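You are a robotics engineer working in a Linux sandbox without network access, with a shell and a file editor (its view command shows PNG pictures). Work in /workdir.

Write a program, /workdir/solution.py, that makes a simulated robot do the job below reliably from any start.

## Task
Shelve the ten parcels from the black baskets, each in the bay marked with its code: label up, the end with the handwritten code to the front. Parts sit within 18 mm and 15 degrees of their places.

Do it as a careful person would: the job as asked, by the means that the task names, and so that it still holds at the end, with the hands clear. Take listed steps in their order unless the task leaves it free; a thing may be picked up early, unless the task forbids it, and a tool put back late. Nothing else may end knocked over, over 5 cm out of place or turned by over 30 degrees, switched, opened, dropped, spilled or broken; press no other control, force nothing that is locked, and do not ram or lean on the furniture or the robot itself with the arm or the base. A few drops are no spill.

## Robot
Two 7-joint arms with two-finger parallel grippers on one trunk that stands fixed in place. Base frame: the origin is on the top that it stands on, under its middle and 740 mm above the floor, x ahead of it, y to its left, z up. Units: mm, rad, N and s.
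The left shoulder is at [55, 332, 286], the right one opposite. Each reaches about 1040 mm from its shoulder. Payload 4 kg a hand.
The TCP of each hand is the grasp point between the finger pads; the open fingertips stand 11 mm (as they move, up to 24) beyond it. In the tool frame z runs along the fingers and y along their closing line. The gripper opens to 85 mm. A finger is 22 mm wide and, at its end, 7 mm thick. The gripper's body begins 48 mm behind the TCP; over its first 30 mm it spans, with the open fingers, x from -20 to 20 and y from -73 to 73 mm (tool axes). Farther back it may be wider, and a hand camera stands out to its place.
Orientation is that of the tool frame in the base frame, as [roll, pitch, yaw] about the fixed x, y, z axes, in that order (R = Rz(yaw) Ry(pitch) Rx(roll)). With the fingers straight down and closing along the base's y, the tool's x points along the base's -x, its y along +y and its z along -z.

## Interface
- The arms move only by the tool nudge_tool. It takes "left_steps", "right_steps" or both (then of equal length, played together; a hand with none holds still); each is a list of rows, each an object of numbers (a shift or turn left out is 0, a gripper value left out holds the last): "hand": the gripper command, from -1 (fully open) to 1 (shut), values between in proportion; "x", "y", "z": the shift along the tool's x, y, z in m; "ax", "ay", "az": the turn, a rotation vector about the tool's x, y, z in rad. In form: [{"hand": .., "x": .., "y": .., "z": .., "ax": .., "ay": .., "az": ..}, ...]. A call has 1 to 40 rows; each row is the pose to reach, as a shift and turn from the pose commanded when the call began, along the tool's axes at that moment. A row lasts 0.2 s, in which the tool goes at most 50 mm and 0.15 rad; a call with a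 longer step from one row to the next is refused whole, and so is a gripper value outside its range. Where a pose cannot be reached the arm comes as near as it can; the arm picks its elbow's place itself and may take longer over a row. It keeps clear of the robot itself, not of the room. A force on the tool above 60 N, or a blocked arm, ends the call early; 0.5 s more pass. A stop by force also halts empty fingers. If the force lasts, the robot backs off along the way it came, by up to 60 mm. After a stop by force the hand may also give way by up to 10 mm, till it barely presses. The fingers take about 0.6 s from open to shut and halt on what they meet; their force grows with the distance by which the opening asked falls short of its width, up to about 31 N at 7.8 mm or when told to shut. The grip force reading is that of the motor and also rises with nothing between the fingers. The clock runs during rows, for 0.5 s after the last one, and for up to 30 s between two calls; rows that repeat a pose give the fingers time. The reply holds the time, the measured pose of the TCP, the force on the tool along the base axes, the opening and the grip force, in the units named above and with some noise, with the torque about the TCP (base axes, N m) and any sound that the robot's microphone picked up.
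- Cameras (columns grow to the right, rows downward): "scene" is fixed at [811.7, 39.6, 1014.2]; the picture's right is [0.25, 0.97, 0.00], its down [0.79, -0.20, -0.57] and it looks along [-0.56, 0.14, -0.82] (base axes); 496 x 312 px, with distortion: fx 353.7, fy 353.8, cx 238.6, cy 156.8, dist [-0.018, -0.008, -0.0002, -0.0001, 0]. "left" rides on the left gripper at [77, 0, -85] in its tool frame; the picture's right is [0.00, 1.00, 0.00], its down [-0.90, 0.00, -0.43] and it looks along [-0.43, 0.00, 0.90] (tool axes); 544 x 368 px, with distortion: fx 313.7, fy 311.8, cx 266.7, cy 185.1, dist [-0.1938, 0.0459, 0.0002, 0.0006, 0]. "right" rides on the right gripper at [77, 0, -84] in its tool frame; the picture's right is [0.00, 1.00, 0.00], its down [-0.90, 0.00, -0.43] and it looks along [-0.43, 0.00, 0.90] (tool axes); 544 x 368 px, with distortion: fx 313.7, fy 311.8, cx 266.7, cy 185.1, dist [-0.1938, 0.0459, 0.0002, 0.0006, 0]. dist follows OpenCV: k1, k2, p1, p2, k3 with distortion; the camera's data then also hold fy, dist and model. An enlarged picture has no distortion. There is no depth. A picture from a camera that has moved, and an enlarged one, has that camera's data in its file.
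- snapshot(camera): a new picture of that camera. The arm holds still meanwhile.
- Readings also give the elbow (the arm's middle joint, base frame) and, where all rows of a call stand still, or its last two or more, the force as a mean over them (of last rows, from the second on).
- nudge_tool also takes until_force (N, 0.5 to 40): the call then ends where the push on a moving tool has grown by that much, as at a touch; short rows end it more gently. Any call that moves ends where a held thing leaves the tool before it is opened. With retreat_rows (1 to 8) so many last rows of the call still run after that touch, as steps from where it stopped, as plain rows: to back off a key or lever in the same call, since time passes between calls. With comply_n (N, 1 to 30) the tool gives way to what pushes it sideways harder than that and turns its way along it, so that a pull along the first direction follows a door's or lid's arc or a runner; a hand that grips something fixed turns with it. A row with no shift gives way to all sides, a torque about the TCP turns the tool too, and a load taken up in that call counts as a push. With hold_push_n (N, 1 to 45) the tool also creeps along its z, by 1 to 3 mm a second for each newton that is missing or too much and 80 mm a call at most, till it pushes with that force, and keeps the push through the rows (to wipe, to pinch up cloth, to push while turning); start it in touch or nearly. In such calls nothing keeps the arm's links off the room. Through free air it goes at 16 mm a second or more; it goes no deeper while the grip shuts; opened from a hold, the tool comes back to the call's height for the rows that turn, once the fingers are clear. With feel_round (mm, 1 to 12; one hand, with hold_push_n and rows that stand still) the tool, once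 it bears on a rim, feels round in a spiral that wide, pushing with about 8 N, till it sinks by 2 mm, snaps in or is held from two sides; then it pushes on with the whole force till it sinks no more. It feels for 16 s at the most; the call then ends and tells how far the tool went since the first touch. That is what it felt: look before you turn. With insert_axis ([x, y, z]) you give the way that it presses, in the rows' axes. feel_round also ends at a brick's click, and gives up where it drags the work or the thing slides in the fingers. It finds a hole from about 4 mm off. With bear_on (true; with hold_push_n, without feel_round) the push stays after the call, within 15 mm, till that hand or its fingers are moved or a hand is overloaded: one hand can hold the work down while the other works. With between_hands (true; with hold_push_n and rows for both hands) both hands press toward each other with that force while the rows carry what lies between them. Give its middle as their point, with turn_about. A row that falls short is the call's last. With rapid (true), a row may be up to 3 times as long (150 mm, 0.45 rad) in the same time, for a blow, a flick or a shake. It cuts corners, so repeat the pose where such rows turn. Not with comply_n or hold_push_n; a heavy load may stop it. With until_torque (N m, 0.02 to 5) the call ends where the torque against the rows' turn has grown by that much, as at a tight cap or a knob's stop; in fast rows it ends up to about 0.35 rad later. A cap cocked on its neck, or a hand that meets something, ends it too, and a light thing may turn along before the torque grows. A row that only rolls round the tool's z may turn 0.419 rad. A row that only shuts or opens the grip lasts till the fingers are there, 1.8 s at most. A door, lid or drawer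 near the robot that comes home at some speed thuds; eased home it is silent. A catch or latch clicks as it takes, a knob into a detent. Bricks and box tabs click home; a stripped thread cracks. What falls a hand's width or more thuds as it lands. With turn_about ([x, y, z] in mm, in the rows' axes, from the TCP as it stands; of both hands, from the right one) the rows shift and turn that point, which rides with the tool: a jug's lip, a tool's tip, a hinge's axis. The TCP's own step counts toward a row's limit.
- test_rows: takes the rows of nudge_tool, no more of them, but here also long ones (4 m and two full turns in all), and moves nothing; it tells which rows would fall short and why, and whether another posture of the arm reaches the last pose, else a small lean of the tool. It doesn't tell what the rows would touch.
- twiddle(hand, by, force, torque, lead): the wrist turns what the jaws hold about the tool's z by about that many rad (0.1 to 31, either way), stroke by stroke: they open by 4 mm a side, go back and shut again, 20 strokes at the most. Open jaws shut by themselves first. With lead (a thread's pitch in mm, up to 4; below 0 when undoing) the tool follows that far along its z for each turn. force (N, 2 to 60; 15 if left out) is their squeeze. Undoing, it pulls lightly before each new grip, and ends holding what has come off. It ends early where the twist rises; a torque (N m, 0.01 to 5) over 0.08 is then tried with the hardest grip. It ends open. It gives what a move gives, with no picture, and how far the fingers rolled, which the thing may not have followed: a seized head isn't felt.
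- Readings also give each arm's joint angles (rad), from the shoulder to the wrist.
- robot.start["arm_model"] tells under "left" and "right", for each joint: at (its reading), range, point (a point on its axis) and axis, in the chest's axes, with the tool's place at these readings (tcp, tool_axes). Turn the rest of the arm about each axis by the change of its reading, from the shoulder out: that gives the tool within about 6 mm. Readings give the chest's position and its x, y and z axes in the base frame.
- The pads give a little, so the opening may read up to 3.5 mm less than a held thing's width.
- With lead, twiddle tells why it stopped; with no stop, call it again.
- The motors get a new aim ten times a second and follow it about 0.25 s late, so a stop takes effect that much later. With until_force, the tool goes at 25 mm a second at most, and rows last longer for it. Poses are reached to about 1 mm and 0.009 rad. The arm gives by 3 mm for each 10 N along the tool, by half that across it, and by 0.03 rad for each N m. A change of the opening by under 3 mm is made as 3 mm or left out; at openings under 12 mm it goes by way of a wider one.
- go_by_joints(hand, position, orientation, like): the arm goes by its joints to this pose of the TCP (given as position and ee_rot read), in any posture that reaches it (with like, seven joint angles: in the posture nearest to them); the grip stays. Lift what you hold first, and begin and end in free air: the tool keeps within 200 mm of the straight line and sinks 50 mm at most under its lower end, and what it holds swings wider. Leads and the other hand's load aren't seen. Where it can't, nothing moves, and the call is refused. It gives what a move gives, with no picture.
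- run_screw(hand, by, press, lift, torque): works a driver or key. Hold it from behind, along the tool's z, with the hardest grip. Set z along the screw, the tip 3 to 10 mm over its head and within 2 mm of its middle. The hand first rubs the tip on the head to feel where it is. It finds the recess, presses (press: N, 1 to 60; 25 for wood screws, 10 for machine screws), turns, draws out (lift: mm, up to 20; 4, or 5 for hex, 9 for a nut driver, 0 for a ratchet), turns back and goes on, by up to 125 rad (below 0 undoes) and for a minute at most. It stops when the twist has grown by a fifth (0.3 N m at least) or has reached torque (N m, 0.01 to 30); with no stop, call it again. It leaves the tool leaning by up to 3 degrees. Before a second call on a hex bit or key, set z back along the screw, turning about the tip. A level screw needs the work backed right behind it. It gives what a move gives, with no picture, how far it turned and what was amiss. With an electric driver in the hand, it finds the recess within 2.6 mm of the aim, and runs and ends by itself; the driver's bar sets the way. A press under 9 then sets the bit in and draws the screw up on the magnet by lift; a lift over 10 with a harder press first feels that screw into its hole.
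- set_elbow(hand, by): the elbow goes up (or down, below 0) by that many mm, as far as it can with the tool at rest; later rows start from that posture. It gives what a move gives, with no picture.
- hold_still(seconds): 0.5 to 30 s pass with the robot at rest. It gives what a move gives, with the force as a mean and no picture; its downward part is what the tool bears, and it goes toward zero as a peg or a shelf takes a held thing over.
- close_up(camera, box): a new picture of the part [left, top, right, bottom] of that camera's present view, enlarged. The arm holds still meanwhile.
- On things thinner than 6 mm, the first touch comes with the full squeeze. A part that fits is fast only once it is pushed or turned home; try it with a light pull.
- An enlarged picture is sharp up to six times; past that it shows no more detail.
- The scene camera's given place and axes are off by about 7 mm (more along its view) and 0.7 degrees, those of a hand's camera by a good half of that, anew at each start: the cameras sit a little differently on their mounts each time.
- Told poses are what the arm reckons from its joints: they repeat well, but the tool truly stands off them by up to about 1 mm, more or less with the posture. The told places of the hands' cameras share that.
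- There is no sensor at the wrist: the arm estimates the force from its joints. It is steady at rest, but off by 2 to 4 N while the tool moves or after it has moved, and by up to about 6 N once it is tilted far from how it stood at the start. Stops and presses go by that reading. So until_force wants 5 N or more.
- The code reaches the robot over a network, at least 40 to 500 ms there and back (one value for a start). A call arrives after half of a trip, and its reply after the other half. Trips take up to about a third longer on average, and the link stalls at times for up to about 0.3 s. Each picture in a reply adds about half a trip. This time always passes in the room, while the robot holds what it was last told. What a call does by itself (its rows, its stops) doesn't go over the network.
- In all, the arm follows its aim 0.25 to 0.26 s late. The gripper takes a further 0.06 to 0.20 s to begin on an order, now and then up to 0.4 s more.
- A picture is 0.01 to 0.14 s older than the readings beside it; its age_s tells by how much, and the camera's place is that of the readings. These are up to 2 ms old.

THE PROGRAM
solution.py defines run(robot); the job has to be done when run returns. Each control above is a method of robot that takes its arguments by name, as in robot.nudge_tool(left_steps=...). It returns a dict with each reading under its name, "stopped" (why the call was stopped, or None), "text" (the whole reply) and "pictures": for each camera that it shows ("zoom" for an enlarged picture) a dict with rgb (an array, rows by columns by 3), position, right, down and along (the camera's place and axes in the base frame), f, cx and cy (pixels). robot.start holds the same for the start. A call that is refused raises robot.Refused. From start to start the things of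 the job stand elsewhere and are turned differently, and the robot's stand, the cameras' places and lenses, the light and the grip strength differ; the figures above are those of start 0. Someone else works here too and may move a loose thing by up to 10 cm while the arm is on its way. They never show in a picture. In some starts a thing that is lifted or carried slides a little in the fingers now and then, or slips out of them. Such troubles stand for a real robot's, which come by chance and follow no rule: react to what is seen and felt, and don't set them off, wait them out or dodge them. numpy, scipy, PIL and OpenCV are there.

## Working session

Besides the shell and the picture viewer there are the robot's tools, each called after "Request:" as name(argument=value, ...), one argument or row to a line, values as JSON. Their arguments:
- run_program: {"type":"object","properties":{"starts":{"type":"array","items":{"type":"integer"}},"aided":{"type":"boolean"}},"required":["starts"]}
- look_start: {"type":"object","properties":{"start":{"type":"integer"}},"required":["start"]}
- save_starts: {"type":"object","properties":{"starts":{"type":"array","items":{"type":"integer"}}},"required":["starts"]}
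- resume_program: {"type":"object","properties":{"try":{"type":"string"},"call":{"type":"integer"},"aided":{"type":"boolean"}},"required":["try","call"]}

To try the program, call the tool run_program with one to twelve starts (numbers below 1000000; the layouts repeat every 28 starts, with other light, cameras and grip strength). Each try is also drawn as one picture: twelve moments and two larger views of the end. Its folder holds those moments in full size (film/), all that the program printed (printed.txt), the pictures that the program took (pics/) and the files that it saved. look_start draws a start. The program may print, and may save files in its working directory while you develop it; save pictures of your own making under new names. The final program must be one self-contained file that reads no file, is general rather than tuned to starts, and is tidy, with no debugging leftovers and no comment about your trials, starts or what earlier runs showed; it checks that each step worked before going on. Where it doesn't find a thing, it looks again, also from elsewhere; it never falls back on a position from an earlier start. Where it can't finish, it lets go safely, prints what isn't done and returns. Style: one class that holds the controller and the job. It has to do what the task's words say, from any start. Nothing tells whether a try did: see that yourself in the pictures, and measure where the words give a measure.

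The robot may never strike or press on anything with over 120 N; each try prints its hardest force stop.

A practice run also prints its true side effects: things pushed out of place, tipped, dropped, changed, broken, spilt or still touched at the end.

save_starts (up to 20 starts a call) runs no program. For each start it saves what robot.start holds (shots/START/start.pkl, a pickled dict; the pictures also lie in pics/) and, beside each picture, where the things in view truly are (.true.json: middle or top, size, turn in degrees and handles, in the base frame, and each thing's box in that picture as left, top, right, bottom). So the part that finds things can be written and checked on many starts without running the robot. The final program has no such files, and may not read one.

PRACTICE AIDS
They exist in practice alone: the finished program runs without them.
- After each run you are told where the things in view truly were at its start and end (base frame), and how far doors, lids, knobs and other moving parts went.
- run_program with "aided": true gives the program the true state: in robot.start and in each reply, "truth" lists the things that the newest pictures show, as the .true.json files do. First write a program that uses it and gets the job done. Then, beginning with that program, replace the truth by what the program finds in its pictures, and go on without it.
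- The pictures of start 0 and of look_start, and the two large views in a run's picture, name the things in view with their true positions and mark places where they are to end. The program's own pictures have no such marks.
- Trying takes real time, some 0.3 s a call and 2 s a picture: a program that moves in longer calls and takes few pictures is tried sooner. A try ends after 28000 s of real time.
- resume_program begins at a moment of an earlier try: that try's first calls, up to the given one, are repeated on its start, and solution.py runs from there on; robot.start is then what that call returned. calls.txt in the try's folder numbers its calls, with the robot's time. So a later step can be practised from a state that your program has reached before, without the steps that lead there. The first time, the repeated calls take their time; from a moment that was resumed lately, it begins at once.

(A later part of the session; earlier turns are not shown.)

View /workdir/tmp/ends.png

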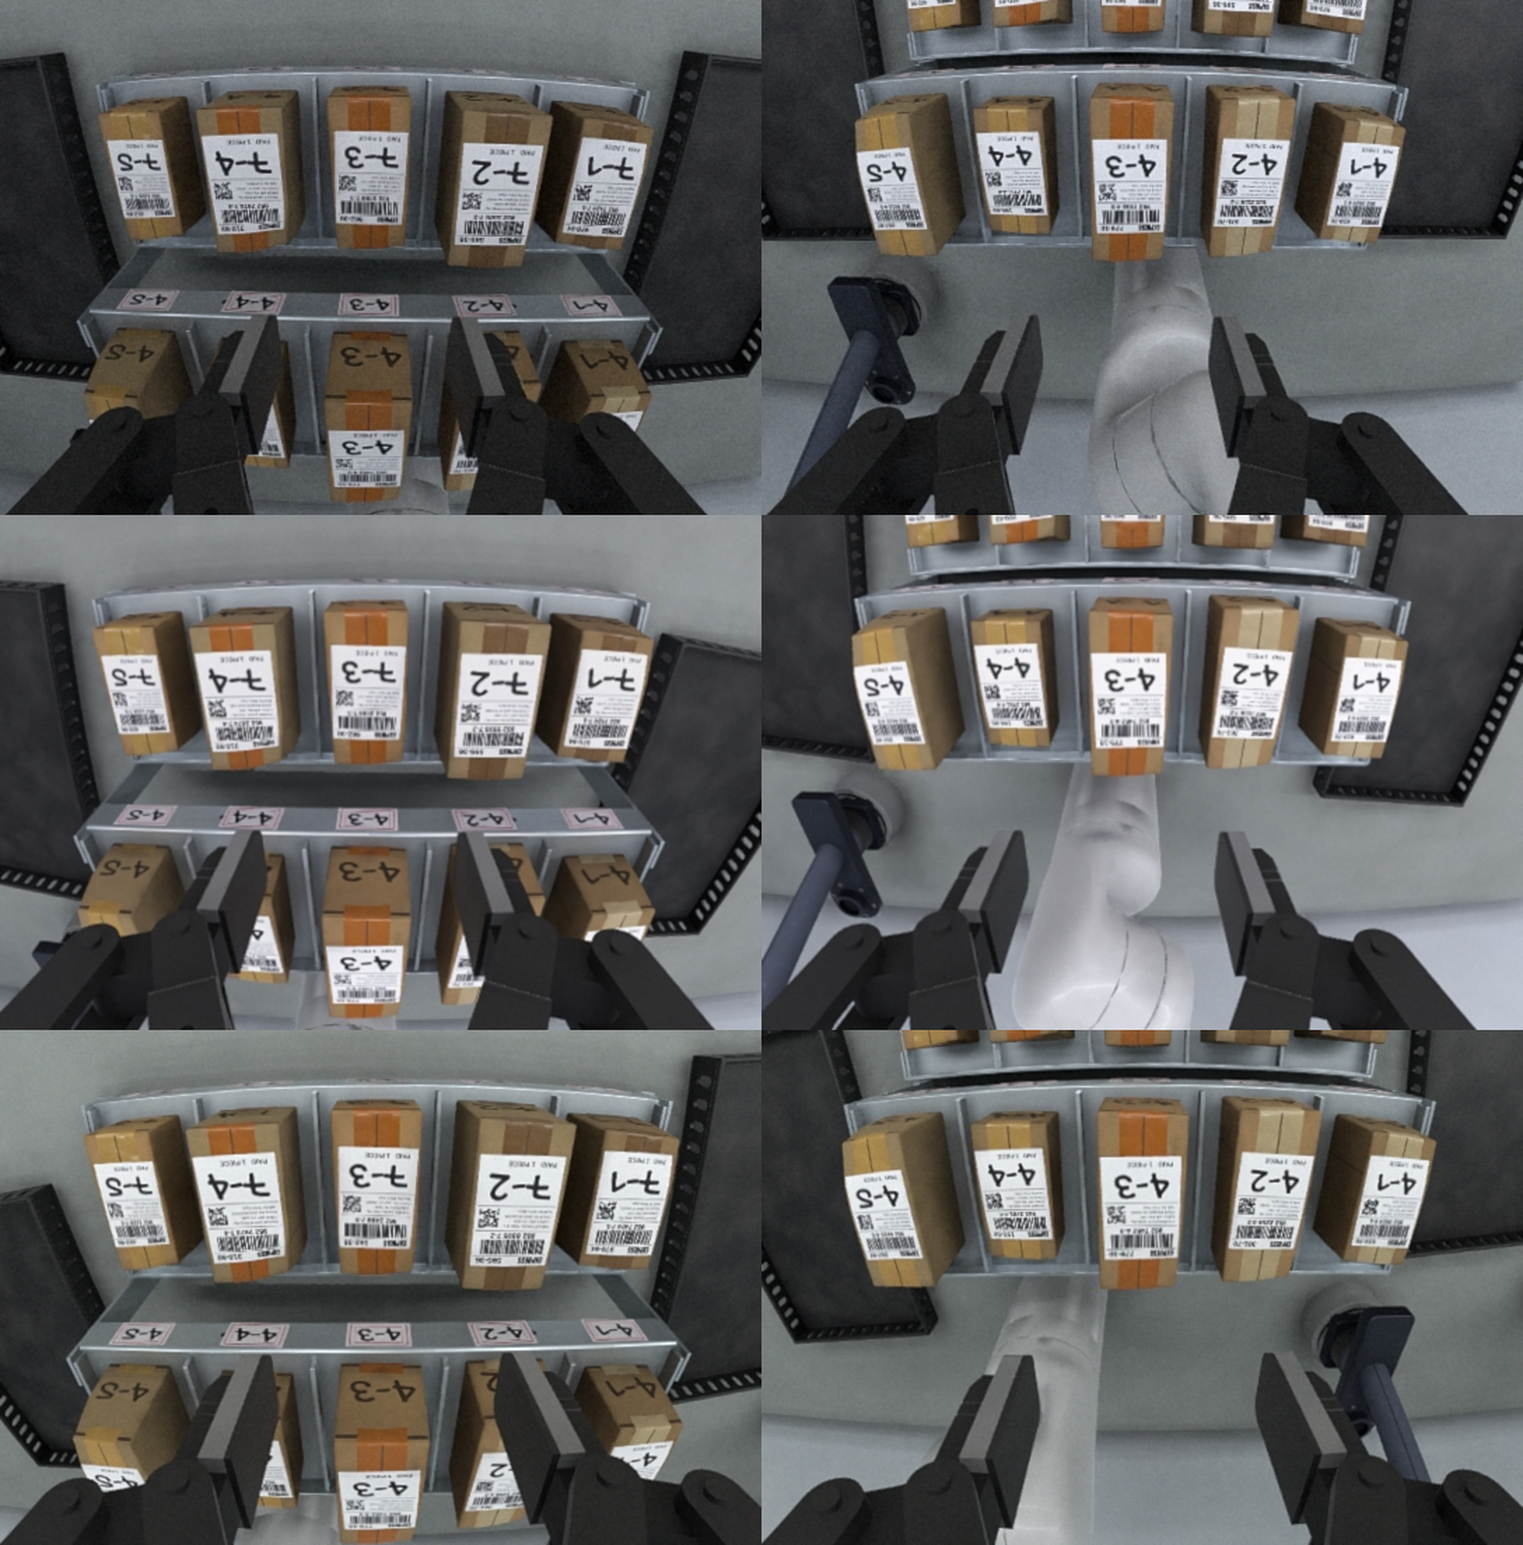

